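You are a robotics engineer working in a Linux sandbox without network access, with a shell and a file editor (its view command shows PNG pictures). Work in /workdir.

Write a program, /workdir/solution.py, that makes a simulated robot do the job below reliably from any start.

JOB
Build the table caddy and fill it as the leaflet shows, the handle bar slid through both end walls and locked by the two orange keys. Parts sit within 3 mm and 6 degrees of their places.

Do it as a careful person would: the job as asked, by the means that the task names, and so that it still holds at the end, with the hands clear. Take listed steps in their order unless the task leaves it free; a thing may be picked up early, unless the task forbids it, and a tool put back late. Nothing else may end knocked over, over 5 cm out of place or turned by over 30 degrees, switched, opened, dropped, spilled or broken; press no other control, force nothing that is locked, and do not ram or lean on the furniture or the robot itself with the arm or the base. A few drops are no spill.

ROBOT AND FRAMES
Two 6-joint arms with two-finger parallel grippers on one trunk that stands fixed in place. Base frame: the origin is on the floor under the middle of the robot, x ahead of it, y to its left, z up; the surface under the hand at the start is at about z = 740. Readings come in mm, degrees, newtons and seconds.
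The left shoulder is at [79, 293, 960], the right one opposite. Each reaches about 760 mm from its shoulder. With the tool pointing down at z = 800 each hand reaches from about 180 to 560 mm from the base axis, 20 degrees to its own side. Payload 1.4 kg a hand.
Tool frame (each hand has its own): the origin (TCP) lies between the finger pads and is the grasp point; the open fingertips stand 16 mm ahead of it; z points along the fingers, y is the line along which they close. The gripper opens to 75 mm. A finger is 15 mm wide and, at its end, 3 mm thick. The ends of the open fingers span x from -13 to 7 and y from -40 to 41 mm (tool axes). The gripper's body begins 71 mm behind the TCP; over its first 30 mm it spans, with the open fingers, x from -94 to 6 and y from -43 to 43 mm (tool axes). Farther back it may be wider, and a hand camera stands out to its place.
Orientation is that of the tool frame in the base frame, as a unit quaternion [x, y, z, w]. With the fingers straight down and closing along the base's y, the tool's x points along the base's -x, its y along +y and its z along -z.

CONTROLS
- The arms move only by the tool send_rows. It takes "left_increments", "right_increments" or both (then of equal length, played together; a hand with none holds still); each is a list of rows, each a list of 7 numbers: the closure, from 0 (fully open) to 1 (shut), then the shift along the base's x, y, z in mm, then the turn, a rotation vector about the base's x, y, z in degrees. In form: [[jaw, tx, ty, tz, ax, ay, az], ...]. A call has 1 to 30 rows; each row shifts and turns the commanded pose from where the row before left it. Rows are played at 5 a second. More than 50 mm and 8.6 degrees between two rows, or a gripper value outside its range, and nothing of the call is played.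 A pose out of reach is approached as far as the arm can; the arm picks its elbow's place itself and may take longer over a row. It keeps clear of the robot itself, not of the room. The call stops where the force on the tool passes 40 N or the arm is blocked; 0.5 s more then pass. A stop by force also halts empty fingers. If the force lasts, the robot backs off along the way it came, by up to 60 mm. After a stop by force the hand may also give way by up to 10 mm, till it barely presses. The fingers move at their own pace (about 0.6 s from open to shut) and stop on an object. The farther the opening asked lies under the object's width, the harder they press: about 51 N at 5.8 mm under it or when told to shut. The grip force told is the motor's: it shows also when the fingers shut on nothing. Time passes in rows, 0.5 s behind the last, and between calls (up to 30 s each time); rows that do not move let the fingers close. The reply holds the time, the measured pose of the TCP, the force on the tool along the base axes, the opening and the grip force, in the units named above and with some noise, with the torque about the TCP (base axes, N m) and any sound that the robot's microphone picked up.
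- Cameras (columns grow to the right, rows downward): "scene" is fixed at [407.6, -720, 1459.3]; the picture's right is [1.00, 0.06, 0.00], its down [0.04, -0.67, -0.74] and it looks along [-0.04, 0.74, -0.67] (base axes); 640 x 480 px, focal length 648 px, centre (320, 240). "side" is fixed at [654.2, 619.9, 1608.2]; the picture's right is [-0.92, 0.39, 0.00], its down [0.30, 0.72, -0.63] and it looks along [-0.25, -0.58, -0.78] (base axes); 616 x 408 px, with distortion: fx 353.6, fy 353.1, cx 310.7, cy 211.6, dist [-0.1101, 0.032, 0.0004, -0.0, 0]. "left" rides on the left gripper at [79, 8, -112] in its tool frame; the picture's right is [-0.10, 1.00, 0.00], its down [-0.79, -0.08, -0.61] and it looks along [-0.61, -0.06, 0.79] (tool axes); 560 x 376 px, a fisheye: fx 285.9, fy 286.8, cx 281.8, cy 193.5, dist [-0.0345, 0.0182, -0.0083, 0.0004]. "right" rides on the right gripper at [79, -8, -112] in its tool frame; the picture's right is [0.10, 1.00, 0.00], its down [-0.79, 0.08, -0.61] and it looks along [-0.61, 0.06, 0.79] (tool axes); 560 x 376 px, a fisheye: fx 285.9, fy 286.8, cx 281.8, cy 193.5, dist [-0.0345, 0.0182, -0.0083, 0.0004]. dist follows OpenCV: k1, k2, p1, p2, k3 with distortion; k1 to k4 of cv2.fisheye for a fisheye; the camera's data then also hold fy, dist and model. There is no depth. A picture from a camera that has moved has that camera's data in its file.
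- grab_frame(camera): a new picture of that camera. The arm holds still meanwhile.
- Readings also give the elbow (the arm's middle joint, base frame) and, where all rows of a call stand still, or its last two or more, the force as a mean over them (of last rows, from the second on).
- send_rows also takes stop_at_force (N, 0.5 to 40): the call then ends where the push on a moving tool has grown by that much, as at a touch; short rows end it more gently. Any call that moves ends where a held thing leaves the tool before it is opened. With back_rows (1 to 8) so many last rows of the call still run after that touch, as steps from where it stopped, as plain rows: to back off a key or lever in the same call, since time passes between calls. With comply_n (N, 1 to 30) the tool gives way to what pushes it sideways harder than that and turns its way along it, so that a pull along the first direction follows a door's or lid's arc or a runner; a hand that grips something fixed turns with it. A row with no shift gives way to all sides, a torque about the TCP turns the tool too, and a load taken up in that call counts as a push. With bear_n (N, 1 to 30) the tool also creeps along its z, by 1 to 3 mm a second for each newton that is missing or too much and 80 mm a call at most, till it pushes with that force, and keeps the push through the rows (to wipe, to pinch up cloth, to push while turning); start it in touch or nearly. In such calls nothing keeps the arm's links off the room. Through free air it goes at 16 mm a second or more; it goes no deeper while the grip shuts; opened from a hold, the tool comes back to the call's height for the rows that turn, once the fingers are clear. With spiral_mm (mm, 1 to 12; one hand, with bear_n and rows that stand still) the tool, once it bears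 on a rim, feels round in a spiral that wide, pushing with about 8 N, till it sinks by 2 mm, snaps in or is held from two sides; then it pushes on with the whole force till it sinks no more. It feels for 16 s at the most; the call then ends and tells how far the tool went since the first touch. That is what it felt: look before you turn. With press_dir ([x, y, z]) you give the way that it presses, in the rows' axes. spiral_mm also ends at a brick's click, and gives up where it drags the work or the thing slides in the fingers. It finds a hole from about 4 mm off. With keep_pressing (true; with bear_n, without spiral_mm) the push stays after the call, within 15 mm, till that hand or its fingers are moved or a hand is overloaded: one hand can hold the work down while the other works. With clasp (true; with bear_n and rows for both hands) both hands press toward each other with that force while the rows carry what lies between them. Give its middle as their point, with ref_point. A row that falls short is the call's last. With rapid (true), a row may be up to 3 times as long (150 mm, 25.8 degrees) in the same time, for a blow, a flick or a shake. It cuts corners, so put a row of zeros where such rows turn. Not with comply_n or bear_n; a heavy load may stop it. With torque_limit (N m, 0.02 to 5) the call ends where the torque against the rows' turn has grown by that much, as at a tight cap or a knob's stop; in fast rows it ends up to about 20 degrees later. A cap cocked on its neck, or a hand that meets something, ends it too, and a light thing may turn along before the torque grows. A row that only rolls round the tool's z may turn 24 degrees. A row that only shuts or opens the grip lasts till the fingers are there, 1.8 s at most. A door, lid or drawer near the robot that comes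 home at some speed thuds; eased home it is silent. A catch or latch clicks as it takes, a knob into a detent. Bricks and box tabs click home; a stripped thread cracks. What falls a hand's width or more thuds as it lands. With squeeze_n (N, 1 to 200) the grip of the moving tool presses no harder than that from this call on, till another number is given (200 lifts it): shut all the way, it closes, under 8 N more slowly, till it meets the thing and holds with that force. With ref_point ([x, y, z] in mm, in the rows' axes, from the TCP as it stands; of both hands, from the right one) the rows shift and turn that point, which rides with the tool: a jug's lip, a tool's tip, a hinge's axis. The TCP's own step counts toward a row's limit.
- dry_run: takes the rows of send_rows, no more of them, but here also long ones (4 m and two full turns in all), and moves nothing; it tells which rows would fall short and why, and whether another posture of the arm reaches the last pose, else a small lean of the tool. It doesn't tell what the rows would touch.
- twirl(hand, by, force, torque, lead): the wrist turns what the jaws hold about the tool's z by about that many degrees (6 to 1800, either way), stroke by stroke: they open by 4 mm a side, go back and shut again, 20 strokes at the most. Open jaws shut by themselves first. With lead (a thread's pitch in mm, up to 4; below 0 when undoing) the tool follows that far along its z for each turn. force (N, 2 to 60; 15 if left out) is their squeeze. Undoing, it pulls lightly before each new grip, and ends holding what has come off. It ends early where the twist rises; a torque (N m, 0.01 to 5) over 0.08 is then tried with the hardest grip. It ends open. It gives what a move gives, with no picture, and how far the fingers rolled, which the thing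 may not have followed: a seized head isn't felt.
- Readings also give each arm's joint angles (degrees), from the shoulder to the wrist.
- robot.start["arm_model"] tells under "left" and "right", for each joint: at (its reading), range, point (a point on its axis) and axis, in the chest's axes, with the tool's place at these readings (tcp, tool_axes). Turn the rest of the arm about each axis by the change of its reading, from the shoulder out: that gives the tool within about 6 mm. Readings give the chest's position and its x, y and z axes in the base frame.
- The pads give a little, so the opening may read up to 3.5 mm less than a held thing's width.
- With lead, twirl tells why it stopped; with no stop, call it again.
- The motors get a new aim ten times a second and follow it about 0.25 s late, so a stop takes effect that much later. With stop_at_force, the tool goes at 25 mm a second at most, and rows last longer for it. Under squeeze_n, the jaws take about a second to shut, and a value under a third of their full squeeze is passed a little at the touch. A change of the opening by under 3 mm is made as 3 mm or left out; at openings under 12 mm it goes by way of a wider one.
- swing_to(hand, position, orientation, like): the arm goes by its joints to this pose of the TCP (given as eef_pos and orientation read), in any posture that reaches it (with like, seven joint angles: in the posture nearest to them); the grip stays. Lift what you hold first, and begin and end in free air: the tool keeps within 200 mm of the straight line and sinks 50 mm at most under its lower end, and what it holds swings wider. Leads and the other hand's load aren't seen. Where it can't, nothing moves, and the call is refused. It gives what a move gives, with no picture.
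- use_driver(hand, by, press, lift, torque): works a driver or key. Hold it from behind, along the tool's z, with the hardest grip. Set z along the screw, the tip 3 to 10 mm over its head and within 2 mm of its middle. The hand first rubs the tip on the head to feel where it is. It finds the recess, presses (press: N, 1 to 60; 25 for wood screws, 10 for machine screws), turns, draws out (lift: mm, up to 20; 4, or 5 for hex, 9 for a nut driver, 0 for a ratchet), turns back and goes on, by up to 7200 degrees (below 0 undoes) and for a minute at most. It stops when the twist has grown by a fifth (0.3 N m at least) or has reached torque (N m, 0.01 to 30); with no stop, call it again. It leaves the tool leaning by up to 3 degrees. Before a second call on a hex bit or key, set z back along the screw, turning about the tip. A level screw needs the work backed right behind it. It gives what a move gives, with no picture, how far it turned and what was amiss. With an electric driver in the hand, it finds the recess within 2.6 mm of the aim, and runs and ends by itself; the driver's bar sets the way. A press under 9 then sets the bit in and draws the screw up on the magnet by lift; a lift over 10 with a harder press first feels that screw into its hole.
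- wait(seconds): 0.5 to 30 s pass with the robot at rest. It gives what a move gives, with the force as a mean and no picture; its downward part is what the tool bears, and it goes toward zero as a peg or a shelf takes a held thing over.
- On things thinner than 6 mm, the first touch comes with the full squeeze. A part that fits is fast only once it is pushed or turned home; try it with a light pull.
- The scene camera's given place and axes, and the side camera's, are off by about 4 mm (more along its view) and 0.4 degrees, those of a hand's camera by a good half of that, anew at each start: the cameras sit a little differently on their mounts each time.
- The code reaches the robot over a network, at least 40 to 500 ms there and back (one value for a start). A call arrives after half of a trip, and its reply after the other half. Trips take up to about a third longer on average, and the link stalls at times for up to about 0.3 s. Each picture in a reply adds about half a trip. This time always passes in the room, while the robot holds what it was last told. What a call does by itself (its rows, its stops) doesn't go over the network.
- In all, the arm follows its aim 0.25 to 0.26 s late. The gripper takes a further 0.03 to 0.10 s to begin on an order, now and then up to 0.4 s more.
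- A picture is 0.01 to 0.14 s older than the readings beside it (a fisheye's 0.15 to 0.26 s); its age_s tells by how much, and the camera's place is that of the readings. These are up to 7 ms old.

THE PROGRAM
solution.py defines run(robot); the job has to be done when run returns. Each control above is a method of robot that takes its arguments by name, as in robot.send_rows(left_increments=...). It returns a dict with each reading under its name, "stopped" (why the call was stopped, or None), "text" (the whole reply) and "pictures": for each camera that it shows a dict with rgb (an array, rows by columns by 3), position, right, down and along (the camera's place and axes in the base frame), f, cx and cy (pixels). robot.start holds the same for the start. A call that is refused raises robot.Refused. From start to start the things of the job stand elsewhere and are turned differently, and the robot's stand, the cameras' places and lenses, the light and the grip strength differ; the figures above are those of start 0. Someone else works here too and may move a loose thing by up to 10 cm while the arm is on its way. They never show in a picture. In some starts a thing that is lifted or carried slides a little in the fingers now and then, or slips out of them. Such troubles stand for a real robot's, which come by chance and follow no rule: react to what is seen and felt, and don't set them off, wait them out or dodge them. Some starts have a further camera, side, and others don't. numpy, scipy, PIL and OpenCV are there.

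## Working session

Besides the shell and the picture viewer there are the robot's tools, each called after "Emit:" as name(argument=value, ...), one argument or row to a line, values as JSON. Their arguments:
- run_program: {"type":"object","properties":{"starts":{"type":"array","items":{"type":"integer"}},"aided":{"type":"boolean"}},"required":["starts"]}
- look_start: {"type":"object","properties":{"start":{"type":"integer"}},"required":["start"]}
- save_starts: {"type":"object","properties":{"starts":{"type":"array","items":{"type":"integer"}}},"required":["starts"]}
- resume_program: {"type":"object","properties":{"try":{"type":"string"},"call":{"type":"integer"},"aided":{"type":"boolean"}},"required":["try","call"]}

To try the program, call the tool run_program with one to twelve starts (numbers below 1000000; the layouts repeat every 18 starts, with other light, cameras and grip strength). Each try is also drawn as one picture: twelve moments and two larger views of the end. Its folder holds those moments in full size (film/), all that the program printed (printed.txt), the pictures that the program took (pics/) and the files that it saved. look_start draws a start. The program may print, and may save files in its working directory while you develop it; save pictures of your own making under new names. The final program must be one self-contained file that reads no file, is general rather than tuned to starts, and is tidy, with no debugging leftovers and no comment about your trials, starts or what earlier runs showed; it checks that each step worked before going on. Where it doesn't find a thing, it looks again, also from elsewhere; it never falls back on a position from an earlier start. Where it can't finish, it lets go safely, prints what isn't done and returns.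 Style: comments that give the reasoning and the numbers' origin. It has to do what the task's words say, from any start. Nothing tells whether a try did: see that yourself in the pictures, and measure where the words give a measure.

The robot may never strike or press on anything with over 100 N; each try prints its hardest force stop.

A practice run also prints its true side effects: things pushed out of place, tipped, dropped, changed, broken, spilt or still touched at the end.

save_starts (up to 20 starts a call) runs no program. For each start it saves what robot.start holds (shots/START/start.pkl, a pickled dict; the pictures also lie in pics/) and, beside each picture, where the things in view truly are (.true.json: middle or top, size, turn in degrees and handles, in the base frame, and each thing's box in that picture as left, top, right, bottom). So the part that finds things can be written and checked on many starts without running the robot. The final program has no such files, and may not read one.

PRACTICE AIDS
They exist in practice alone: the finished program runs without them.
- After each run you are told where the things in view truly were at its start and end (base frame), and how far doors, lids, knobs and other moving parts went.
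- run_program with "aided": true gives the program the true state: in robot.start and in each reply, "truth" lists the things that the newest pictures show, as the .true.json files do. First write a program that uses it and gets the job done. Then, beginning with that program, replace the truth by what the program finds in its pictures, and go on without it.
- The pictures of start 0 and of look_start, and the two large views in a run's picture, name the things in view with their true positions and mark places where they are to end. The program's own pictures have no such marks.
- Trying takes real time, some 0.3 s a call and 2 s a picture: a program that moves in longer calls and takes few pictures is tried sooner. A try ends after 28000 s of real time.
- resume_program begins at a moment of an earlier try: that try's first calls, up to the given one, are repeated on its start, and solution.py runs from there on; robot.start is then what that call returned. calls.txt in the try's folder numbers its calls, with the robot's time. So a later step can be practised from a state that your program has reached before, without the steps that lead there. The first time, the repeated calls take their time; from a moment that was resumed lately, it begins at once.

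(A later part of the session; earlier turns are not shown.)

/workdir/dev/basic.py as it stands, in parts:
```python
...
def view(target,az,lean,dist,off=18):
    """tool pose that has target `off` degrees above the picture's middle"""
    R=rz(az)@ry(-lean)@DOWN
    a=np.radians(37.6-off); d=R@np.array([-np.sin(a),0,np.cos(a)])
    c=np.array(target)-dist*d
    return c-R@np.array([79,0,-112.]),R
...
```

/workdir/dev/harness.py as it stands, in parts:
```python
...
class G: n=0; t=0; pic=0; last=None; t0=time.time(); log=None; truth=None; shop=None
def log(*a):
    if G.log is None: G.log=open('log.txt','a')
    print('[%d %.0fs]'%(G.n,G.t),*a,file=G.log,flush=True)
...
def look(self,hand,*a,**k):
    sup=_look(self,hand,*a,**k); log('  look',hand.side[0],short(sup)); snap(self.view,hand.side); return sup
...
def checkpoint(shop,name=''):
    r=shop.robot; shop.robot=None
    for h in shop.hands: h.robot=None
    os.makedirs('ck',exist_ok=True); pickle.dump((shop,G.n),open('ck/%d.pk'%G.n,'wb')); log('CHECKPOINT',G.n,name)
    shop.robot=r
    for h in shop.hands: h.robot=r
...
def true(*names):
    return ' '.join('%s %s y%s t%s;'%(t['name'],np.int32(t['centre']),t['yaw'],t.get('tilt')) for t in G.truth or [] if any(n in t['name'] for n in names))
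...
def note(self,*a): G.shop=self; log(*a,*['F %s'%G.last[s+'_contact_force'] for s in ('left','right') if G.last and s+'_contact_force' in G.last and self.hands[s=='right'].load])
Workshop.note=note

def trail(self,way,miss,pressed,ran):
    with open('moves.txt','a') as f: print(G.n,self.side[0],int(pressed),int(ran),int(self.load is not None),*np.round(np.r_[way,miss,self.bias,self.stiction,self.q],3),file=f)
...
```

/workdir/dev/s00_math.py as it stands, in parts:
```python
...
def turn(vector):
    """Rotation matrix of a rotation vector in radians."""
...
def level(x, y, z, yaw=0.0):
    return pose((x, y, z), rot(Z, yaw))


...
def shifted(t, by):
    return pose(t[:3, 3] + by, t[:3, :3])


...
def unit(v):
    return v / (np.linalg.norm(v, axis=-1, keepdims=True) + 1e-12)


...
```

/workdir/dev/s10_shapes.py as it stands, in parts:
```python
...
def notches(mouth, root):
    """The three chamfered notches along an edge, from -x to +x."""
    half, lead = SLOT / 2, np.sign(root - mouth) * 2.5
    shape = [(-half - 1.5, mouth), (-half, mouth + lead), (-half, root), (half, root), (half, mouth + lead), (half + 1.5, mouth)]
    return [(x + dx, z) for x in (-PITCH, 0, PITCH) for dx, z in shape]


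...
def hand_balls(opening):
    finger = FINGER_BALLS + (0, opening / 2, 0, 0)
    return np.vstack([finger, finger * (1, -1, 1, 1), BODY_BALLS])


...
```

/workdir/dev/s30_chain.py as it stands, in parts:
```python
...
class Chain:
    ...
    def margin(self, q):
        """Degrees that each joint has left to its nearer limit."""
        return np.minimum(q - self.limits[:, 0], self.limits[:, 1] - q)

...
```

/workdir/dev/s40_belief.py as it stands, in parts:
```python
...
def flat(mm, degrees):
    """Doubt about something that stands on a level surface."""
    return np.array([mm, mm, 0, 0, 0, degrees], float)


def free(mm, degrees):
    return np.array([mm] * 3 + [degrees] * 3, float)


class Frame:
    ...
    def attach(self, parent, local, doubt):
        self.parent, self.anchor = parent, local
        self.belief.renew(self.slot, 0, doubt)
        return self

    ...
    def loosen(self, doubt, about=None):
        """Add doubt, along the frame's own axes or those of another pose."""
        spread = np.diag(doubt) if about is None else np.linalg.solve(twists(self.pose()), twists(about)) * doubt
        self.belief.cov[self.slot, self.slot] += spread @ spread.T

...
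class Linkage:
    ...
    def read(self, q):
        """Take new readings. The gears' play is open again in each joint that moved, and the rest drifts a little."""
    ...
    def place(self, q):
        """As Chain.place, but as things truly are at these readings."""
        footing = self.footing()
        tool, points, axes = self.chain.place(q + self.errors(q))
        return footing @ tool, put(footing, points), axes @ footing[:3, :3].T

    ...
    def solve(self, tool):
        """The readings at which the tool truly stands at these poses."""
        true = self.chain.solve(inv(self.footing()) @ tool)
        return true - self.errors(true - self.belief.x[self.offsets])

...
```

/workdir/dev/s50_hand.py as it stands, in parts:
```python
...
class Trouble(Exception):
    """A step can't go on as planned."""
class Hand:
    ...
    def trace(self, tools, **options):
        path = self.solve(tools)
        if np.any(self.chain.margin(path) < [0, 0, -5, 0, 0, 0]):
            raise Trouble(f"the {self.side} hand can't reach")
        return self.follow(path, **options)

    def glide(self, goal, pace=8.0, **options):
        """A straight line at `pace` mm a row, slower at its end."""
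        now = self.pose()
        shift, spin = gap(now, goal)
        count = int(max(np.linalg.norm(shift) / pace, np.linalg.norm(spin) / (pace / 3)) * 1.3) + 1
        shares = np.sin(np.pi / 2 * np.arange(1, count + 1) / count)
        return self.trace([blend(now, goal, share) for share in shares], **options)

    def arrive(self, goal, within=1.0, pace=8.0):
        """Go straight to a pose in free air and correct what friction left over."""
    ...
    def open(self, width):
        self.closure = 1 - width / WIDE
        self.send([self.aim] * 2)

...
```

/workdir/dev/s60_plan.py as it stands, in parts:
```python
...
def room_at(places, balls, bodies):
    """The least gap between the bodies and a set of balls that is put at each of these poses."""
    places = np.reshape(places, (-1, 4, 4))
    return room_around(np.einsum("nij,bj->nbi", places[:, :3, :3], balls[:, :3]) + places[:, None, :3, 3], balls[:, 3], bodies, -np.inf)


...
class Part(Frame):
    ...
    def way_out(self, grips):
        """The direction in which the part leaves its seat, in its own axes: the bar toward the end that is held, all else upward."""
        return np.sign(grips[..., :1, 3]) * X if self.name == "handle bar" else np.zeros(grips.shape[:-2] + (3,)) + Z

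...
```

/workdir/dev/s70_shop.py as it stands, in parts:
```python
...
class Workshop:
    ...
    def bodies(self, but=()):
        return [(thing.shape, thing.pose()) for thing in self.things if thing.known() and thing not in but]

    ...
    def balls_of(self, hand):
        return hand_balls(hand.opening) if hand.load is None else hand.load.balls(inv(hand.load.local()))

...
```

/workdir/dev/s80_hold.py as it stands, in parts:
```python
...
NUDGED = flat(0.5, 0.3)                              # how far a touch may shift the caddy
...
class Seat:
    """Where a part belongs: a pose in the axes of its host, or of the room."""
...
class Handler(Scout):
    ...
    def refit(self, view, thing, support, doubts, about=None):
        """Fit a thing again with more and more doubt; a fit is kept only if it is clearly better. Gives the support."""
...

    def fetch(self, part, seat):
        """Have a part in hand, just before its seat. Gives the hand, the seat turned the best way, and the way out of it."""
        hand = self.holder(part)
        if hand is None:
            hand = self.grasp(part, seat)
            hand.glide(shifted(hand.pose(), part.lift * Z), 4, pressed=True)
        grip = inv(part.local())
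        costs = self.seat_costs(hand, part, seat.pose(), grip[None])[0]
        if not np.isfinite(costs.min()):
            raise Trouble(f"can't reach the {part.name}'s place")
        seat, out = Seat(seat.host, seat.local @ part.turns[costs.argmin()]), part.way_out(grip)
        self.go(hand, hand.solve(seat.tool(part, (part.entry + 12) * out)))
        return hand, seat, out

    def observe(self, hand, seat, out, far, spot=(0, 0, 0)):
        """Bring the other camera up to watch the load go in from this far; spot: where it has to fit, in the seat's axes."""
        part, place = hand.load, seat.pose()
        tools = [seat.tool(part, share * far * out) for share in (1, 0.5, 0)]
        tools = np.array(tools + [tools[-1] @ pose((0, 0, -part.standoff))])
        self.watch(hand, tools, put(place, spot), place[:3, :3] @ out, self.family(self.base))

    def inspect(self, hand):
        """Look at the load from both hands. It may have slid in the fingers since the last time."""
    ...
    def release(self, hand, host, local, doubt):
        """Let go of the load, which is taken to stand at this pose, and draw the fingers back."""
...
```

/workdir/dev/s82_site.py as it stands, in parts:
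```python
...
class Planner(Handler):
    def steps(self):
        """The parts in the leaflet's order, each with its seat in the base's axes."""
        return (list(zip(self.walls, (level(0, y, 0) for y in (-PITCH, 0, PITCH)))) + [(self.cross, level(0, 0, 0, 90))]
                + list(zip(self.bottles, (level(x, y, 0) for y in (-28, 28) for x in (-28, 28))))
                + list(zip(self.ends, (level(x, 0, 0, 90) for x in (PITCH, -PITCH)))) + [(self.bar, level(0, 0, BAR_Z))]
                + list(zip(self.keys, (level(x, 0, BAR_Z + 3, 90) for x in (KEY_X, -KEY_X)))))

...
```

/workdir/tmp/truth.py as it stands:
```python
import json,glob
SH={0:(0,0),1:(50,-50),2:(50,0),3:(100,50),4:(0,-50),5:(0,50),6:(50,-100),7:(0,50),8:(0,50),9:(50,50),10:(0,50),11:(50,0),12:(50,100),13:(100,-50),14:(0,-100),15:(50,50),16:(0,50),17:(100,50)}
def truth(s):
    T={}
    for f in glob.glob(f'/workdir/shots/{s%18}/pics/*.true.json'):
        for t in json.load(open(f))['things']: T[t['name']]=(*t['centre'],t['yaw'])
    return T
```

View /workdir/tmp/a.png

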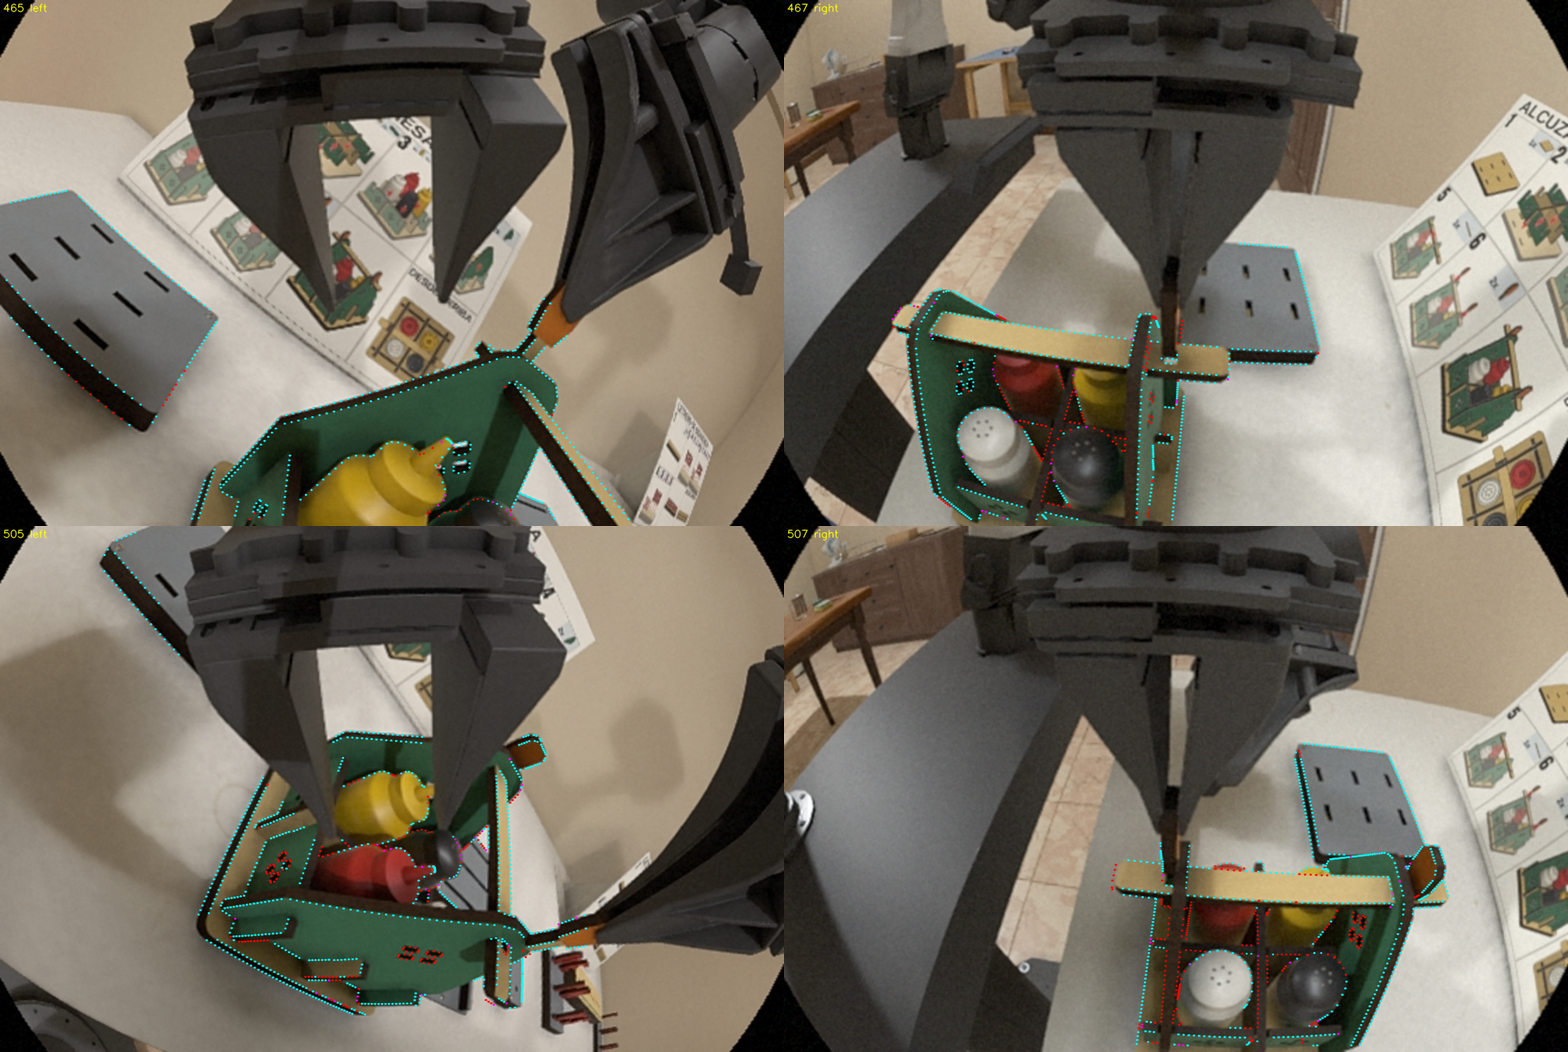

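```bash
cd /workdir && cp dev/s85_build.py tmp/s85_old.py && cat > dev/s85_build.py <<'E'
from s82_site import *

# ---------------------------------------------------------------- the job's steps

SEATED = np.array([0.3, 0.3, 0.5, 0.7, 0.2, 0.2])    # a sheet's play in the caddy
SLIDING = np.array([1.5, 0.3, 0.3, 0.5, 0.1, 0.1])   # the bar's in its slots
LEANING = np.array([0, 0, 0, 0.4, 0, 0])             # how far the bar may rock an end wall in its notches


class Slots:
    """The line through the slots of the two end walls, as a host for the bar."""

    def __init__(self, base, ends):
        self.base, self.ends = base, ends

    def pose(self):
        base = self.base.pose()
        slots = sorted((put(inv(base) @ end.pose(), (0, 0, BAR_Z)) for end in self.ends), key=lambda slot: slot[0])
        return base @ pose(np.mean(slots, 0) * (0, 1, 1), turn(np.cross(X, unit(slots[1] - slots[0]))))


class Builder(Planner):
    def pass_gate(self, hand, seat, out, gate, depth=5):
        """Move the load toward its seat past the distance `gate`, at which it may catch on a rim. out: the way back.

        The arm's friction scatters each try by about as much as the fit forgives, so it draws back and tries again."""
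        part = hand.load
        for attempt in range(12):
            aside = self.rng.normal(0, 0.5 * (attempt > 1), 3) * (1 - out ** 2)   # the estimate itself may be a little off
            hand.arrive(seat.tool(part, (gate + 4) * out + aside))
            self.inspect(hand)
            hand.arrive(seat.tool(part, (gate + 4) * out + aside))
            before = seat.offset(part)
            hand.trace([seat.tool(part, far * out + aside) for far in np.linspace(gate + 2, gate - depth, 5)], pressed=True)
            self.base.loosen(NUDGED)
            self.note("gate", gate, before, seat.offset(part))
            if out[2] > 0 and seat.offset(part)[:3] @ out < gate - 2.5:   # the table backs the caddy, so the readings tell
                return
            self.base.loosen(flat(2 * abs(out[0]), 0))
            self.inspect(hand)
            self.note("   seen", seat.offset(part))
            if seat.offset(part)[:3] @ out < gate - 2.5:
                return
        raise Trouble(f"the {part.name} doesn't go in")

    def push_home(self, hand, seat, push=4):
        """Aim below the seat: the arm gives way by a millimetre for each 1.7 N."""
        part = hand.load
        for deeper in (0, 3, 6):
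            hand.glide(seat.tool(part, -(push + deeper) * Z), 4, pressed=True)
            self.base.loosen(NUDGED)
            self.inspect(hand)
            self.note("home", seat.offset(part))
            if seat.offset(part)[2] < 0.8:
                return
        raise Trouble(f"the {part.name} doesn't go home")

    def check(self, part, seat):
        """Look from both hands whether a part that was let go sits at its place."""
        for hand in self.hands:
            support = self.look(hand).get(part, 1)
            if self.view.shown.get(part, 0) > 40 and not part.round:
                self.refit(self.view, part, support, [free(2, 1.5), free(5, 4)])
        offset = seat.offset(part)
        self.note("checked", part.name, offset)
        if np.linalg.norm(offset[:3]) > 2.2 or np.linalg.norm(offset[3:]) > 4:   # within what the job allows, less the estimate's error
            raise Trouble(f"the {part.name} doesn't sit at its place")

    def fit_sheet(self, part, seat):
        """Tabs may catch on their slots; notches first on the walls' tops, then on the walls' own notches."""
        gates = [8.5] if part in self.walls else [48, 26]
        hand, seat, out = self.fetch(part, seat)
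        self.observe(hand, seat, out, gates[0] + 4)
        if part.entry > gates[0] + 5:
            self.inspect(hand)
        for gate in gates:
            self.pass_gate(hand, seat, out, gate)
        self.push_home(hand, seat)
        self.release(hand, seat.host, seat.local, SEATED)
        self.check(part, seat)

    def fit_bottle(self, part, seat):
        """A bottle has 4 mm of play in its cell, so it is centred again just above the floor."""
        hand, seat, out = self.fetch(part, seat)
        self.observe(hand, seat, out, 52)
        self.pass_gate(hand, seat, out, 48)
        for _ in range(4):
            hand.arrive(seat.tool(part, 3 * Z))
            self.inspect(hand)
            hand.arrive(seat.tool(part, 3 * Z), 0.8)
            hand.glide(seat.tool(part, -1.5 * Z), 2, pressed=True)
            self.note("down", seat.offset(part))
            if np.linalg.norm(seat.offset(part)[:2]) < 1.2:
                break
        self.release(hand, seat.host, seat.local @ pose(seat.offset(part)[:3] * (1, 1, 0)), flat(0.8, 0))
        self.check(part, seat)

    def rock(self, doubt):
        """The bar has been pushed: the caddy may have slid along, and its end walls may lean."""
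        self.base.loosen(doubt)
        for end in self.ends:
            end.loosen(LEANING)

    def fit_bar(self):
        """The bar's tip meets the near wall 148 mm and the far wall 36 mm before home; between, it goes in short stages."""
        part = self.bar
        hand, seat, out = self.fetch(part, Seat(Slots(self.base, self.ends), np.eye(4)))
        for gate, stops in ((148, (135, 105, 75, 48)), (36, (22, 1.5))):
            self.observe(hand, seat, out, gate + 4, (gate - 89) * out)
            self.inspect(hand)
            self.pass_gate(hand, seat, out, gate, 4)
            for far in stops:
                hand.glide(seat.tool(part, far * out), 4, pressed=True)
                self.rock(flat(2, 1))
                self.inspect(hand)
                self.note("slid", far, seat.offset(part), self.base.pose()[:2, 3])
                if seat.offset(part)[:3] @ out > far + 4:
                    raise Trouble("the handle bar sticks")
        self.release(hand, self.base, inv(self.base.pose()) @ seat.pose() @ pose(seat.offset(part)[:3] * X), SLIDING)
        for hand in self.hands:
            self.look(hand)
        self.note("bar", seat.offset(part), self.spare(1), self.spare(-1))

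    def spare(self, side):
        """The gap between the end wall and a key in the bar's hole; side: which end of the bar, in its own axes."""
        bar = self.bar.pose()
        return KEY_X - 6 - max(side * put(inv(bar) @ end.pose(), (0, 0, BAR_Z))[0] for end in self.ends)

    def fit_key(self, part, side):
        """The end wall stands 10 mm above the bar and close by the hole, so the key passes its top a little farther out."""
        hand, seat, out = self.fetch(part, Seat(self.bar, level(side * KEY_X, 0, 3, 90)))
        self.observe(hand, seat, out, 21)
        self.inspect(hand)
        outward = seat.local[:3, :3].T @ (side * X)
        self.note("spare", self.spare(side), self.spare(-side))
        for height in (32, 22):
            hand.arrive(seat.tool(part, height * Z + max(3.5 - self.spare(side), 0) * outward))
        self.pass_gate(hand, seat, out, 17)
        self.push_home(hand, seat, 2)
        if not any(key.parent is self.bar for key in self.keys):
            self.draw_bar(hand, seat, side, outward)
        self.release(hand, seat.host, seat.local, np.array([0.3, 0.3, 0.5, 2, 2, 2]))
        self.check(part, seat)

    def draw_bar(self, hand, seat, side, outward):
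        """Push the bar on by the first key until the other hole stands clear of its wall."""
        for beyond in (0.5, 1.5, 2.5, 3.5):
            if self.spare(-side) > 1.2 or (beyond > 2 and self.spare(side) < -0.2):
                return
            way, start = max(self.spare(side), 0), hand.pose()
            hand.glide(seat.tool(hand.load, Z - (way + beyond) * outward), 2, pressed=True)
            moved = min(abs(gap(start, hand.pose())[0] @ self.bar.pose()[:3, 0]), way + 0.3)
            self.bar.attach(self.base, self.bar.local() @ pose(-side * moved * X), SLIDING)
            self.rock(flat(1, 0.5))
            self.inspect(hand)
            self.note("pushed", seat.offset(hand.load), self.bar.local()[:3, 3], self.spare(side), self.spare(-side))

    def fit(self, part, local):
        if part is self.bar:
            self.fit_bar()
        elif part in self.keys:
            taken = [np.sign(key.local()[0, 3]) for key in self.keys if key is not part and key.parent is self.bar]
            self.fit_key(part, -taken[0] if taken else max((1, -1), key=self.spare))
        elif part.round:
            self.fit_bottle(part, Seat(self.base, local))
        else:
            self.fit_sheet(part, Seat(self.base, local))

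    def persist(self, step, *arguments):
        """Do a step; after trouble, get both hands clear and start it afresh."""
        for tries_left in range(4, -1, -1):
            try:
                return step(*arguments)
            except Trouble as trouble:
                self.note("TROUBLE", trouble)
                if not tries_left:
                    raise
                for hand in self.hands:
                    self.get_clear(hand)

    def build(self):
        self.persist(self.survey)
        self.mark("survey")
        if not any(self.persist(self.place_base) for _ in range(4)):
            raise Trouble("can't bring the base to a good place")
        self.mark("base")
        for part, local in self.steps():
            self.persist(self.fit, part, local)
            self.mark(part.name)
        for hand in self.hands:
            self.persist(self.go, hand, REST)
E
python - <<'E'
import re
p='/workdir/dev/s80_hold.py'; s=open(p).read()
s=s.replace('''    def fetch(self, part, seat):''','''    def get_clear(self, hand, least=0):
        """Draw a hand straight back, or its load straight out, by at least so far and until it is in free air."""
        load, tool = hand.load, hand.pose()
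        if load is None:
            hand.open(max(hand.opening + 8, 14) if hand.closure == 1 else hand.opening)
            way, balls = -tool[:3, 2], hand_balls(hand.opening)
        else:
            way = load.pose()[:3, :3] @ load.way_out(inv(load.local())) if load.pose()[2, 3] > TABLE + 100 else Z
            balls = self.balls_of(hand)[-len(load.skin):]
        tools = np.array([shifted(tool, far * way) for far in np.arange(least, 190, 4)])
        clear = (room_at(tools, balls, self.bodies([load])) > 3) | (hand.chain.margin(hand.solve(shifted_all(tools, 4 * way))).min(1) < 1)
        if least or not clear[0]:
            hand.glide(tools[np.argmax(clear)], 4, pressed=True)

    def fetch(self, part, seat):''')
s=s.replace('''            hand.glide(shifted(hand.pose(), part.lift * Z), 4, pressed=True)
''','''            self.get_clear(hand, part.lift)
''')
s=s.replace('''        tools = np.array([shifted(tool, far * way) for far in np.arange(least, 190, 4)])
        clear = (room_at(tools, balls, self.bodies([load])) > 3) | (hand.chain.margin(hand.solve(shifted_all(tools, 4 * way))).min(1) < 1)
''','''        tools = np.array([shifted(tool, far * way) for far in np.arange(least, 190, 4)])
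        clear = (room_at(tools, balls, self.bodies([load]))[:-1] > 3) | (hand.chain.margin(hand.solve(tools[1:])).min(1) < 1)
''')
open(p,'w').write(s)
p='/workdir/dev/harness.py'; s=open(p).read()
s=s.replace("Workshop.note=note","Workshop.note=note\ndef mark(self,name): G.shop=self; log('TRUE',true('base',name)); checkpoint(self,name)\nWorkshop.mark=mark")
open(p,'w').write(s)
E
cat > solution.py <<'E'
import sys; sys.path.insert(0,'/workdir/dev')
from harness import *
@main
def run(robot):
    Builder(robot).build()
E
python -c "
import sys; sys.path.insert(0,'dev')
import harness"
```

```text
(no output)
```

Emit:
run_program(
  starts=[0,1],
  aided=true,
)

```text
start 0: the program ran to its end; ended at 1127 s after 701 calls; force stops 0; side effects: none; picture: runs/024_start0/film.png
truly, at the start (base frame, mm): caddy base middle [450.0, 62.0, 746.0], turned 137.0 degrees; side wall middle [425.0, 250.0, 778.0], turned -90.0 degrees; side wall middle [515.0, 250.0, 778.0], turned -90.0 degrees; tabbed divider middle [470.0, 250.0, 778.0], turned -90.0 degrees; cross divider middle [425.0, -155.0, 770.0], turned -90.0 degrees; end wall middle [470.0, -155.0, 815.0], turned -90.0 degrees; end wall middle [515.0, -155.0, 815.0], turned -90.0 degrees; handle bar middle [325.0, -130.0, 758.0], turned -90.0 degrees; orange key middle [363.0, -295.0, 770.0], turned -90.0 degrees; orange key middle [407.0, -295.0, 770.0], turned -90.0 degrees; salt shaker middle [285.0, 369.0, 780.0], turned -113.0 degrees; pepper shaker middle [573.0, 254.0, 780.0], turned -10.0 degrees; sauce bottle middle [284.0, 30.0, 791.0], turned 45.0 degrees; mustard bottle middle [562.0, 413.0, 791.0], turned -79.0 degrees; leaflet middle [717.0, -36.0, 873.0], turned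 -75.0 degrees
truly, at the end (base frame, mm): caddy base middle [413.0, 40.0, 746.0], turned 105.0 degrees; side wall middle [358.0, 26.0, 772.0], turned -75.0 degrees; side wall middle [466.0, 55.0, 772.0], turned -75.0 degrees; tabbed divider middle [412.0, 40.0, 772.0], turned -75.0 degrees; cross divider middle [413.0, 40.0, 776.0], turned -165.0 degrees; end wall middle [427.0, -13.0, 821.0], turned -165.0 degrees; end wall middle [397.0, 94.0, 821.0], turned -165.0 degrees; handle bar middle [412.0, 42.0, 877.0], turned -75.0 degrees; orange key middle [428.0, -18.0, 886.0], turned -164.0 degrees; orange key middle [395.0, 103.0, 886.0], turned -165.0 degrees; salt shaker middle [378.0, 59.0, 792.0], turned 97.0 degrees; pepper shaker middle [391.0, 7.0, 792.0], turned -55.0 degrees; sauce bottle middle [432.0, 74.0, 803.0], turned 105.0 degrees; mustard bottle middle [448.0, 20.0, 803.0], turned -123.0 degrees; red letter v middle [365.0, -540.0, 783.0], turned -90.0 degrees; red letter i middle [425.0, -540.0, 783.0], turned -90.0 degrees

start 1: the program ran to its end; ended at 1465 s after 836 calls; force stops 0; side effects: none; picture: runs/024_start1/film.png
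truly, at the start (base frame, mm): caddy base middle [362.0, -34.0, 746.0], turned -75.0 degrees; side wall middle [475.0, 200.0, 778.0], turned -90.0 degrees; side wall middle [565.0, 200.0, 778.0], turned -90.0 degrees; tabbed divider middle [520.0, 200.0, 778.0], turned -90.0 degrees; cross divider middle [475.0, -205.0, 770.0], turned -90.0 degrees; end wall middle [520.0, -205.0, 815.0], turned -90.0 degrees; end wall middle [565.0, -205.0, 815.0], turned -90.0 degrees; handle bar middle [376.0, -175.0, 758.0], turned -92.0 degrees; orange key middle [413.0, -345.0, 770.0], turned -90.0 degrees; orange key middle [457.0, -345.0, 770.0], turned -90.0 degrees; salt shaker middle [587.0, -56.0, 780.0], turned -56.0 degrees; pepper shaker middle [324.0, 263.0, 780.0], turned -170.0 degrees; sauce bottle middle [509.0, 34.0, 791.0], turned -64.0 degrees; mustard bottle middle [360.0, 403.0, 791.0], turned 55.0 degrees; red letter v middle [415.0, -590.0, 783.0], turned -90.0 degrees; red letter i middle [475.0, -590.0, 783.0], turned -90.0 degrees
truly, at the end (base frame, mm): caddy base middle [402.0, 56.0, 746.0], turned -105.0 degrees; side wall middle [457.0, 42.0, 772.0], turned -105.0 degrees; side wall middle [348.0, 71.0, 772.0], turned 75.0 degrees; tabbed divider middle [402.0, 56.0, 772.0], turned 75.0 degrees; cross divider middle [402.0, 56.0, 776.0], turned 165.0 degrees; end wall middle [388.0, 3.0, 821.0], turned 165.0 degrees; end wall middle [417.0, 110.0, 821.0], turned 165.0 degrees; handle bar middle [403.0, 57.0, 877.0], turned -105.0 degrees; orange key middle [386.0, -3.0, 886.0], turned -16.0 degrees; orange key middle [420.0, 118.0, 886.0], turned -15.0 degrees; salt shaker middle [381.0, 89.0, 792.0], turned -57.0 degrees; pepper shaker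 middle [367.0, 36.0, 792.0], turned 55.0 degrees; sauce bottle middle [437.0, 72.0, 803.0], turned -64.0 degrees; mustard bottle middle [423.0, 21.0, 803.0], turned 40.0 degrees
```

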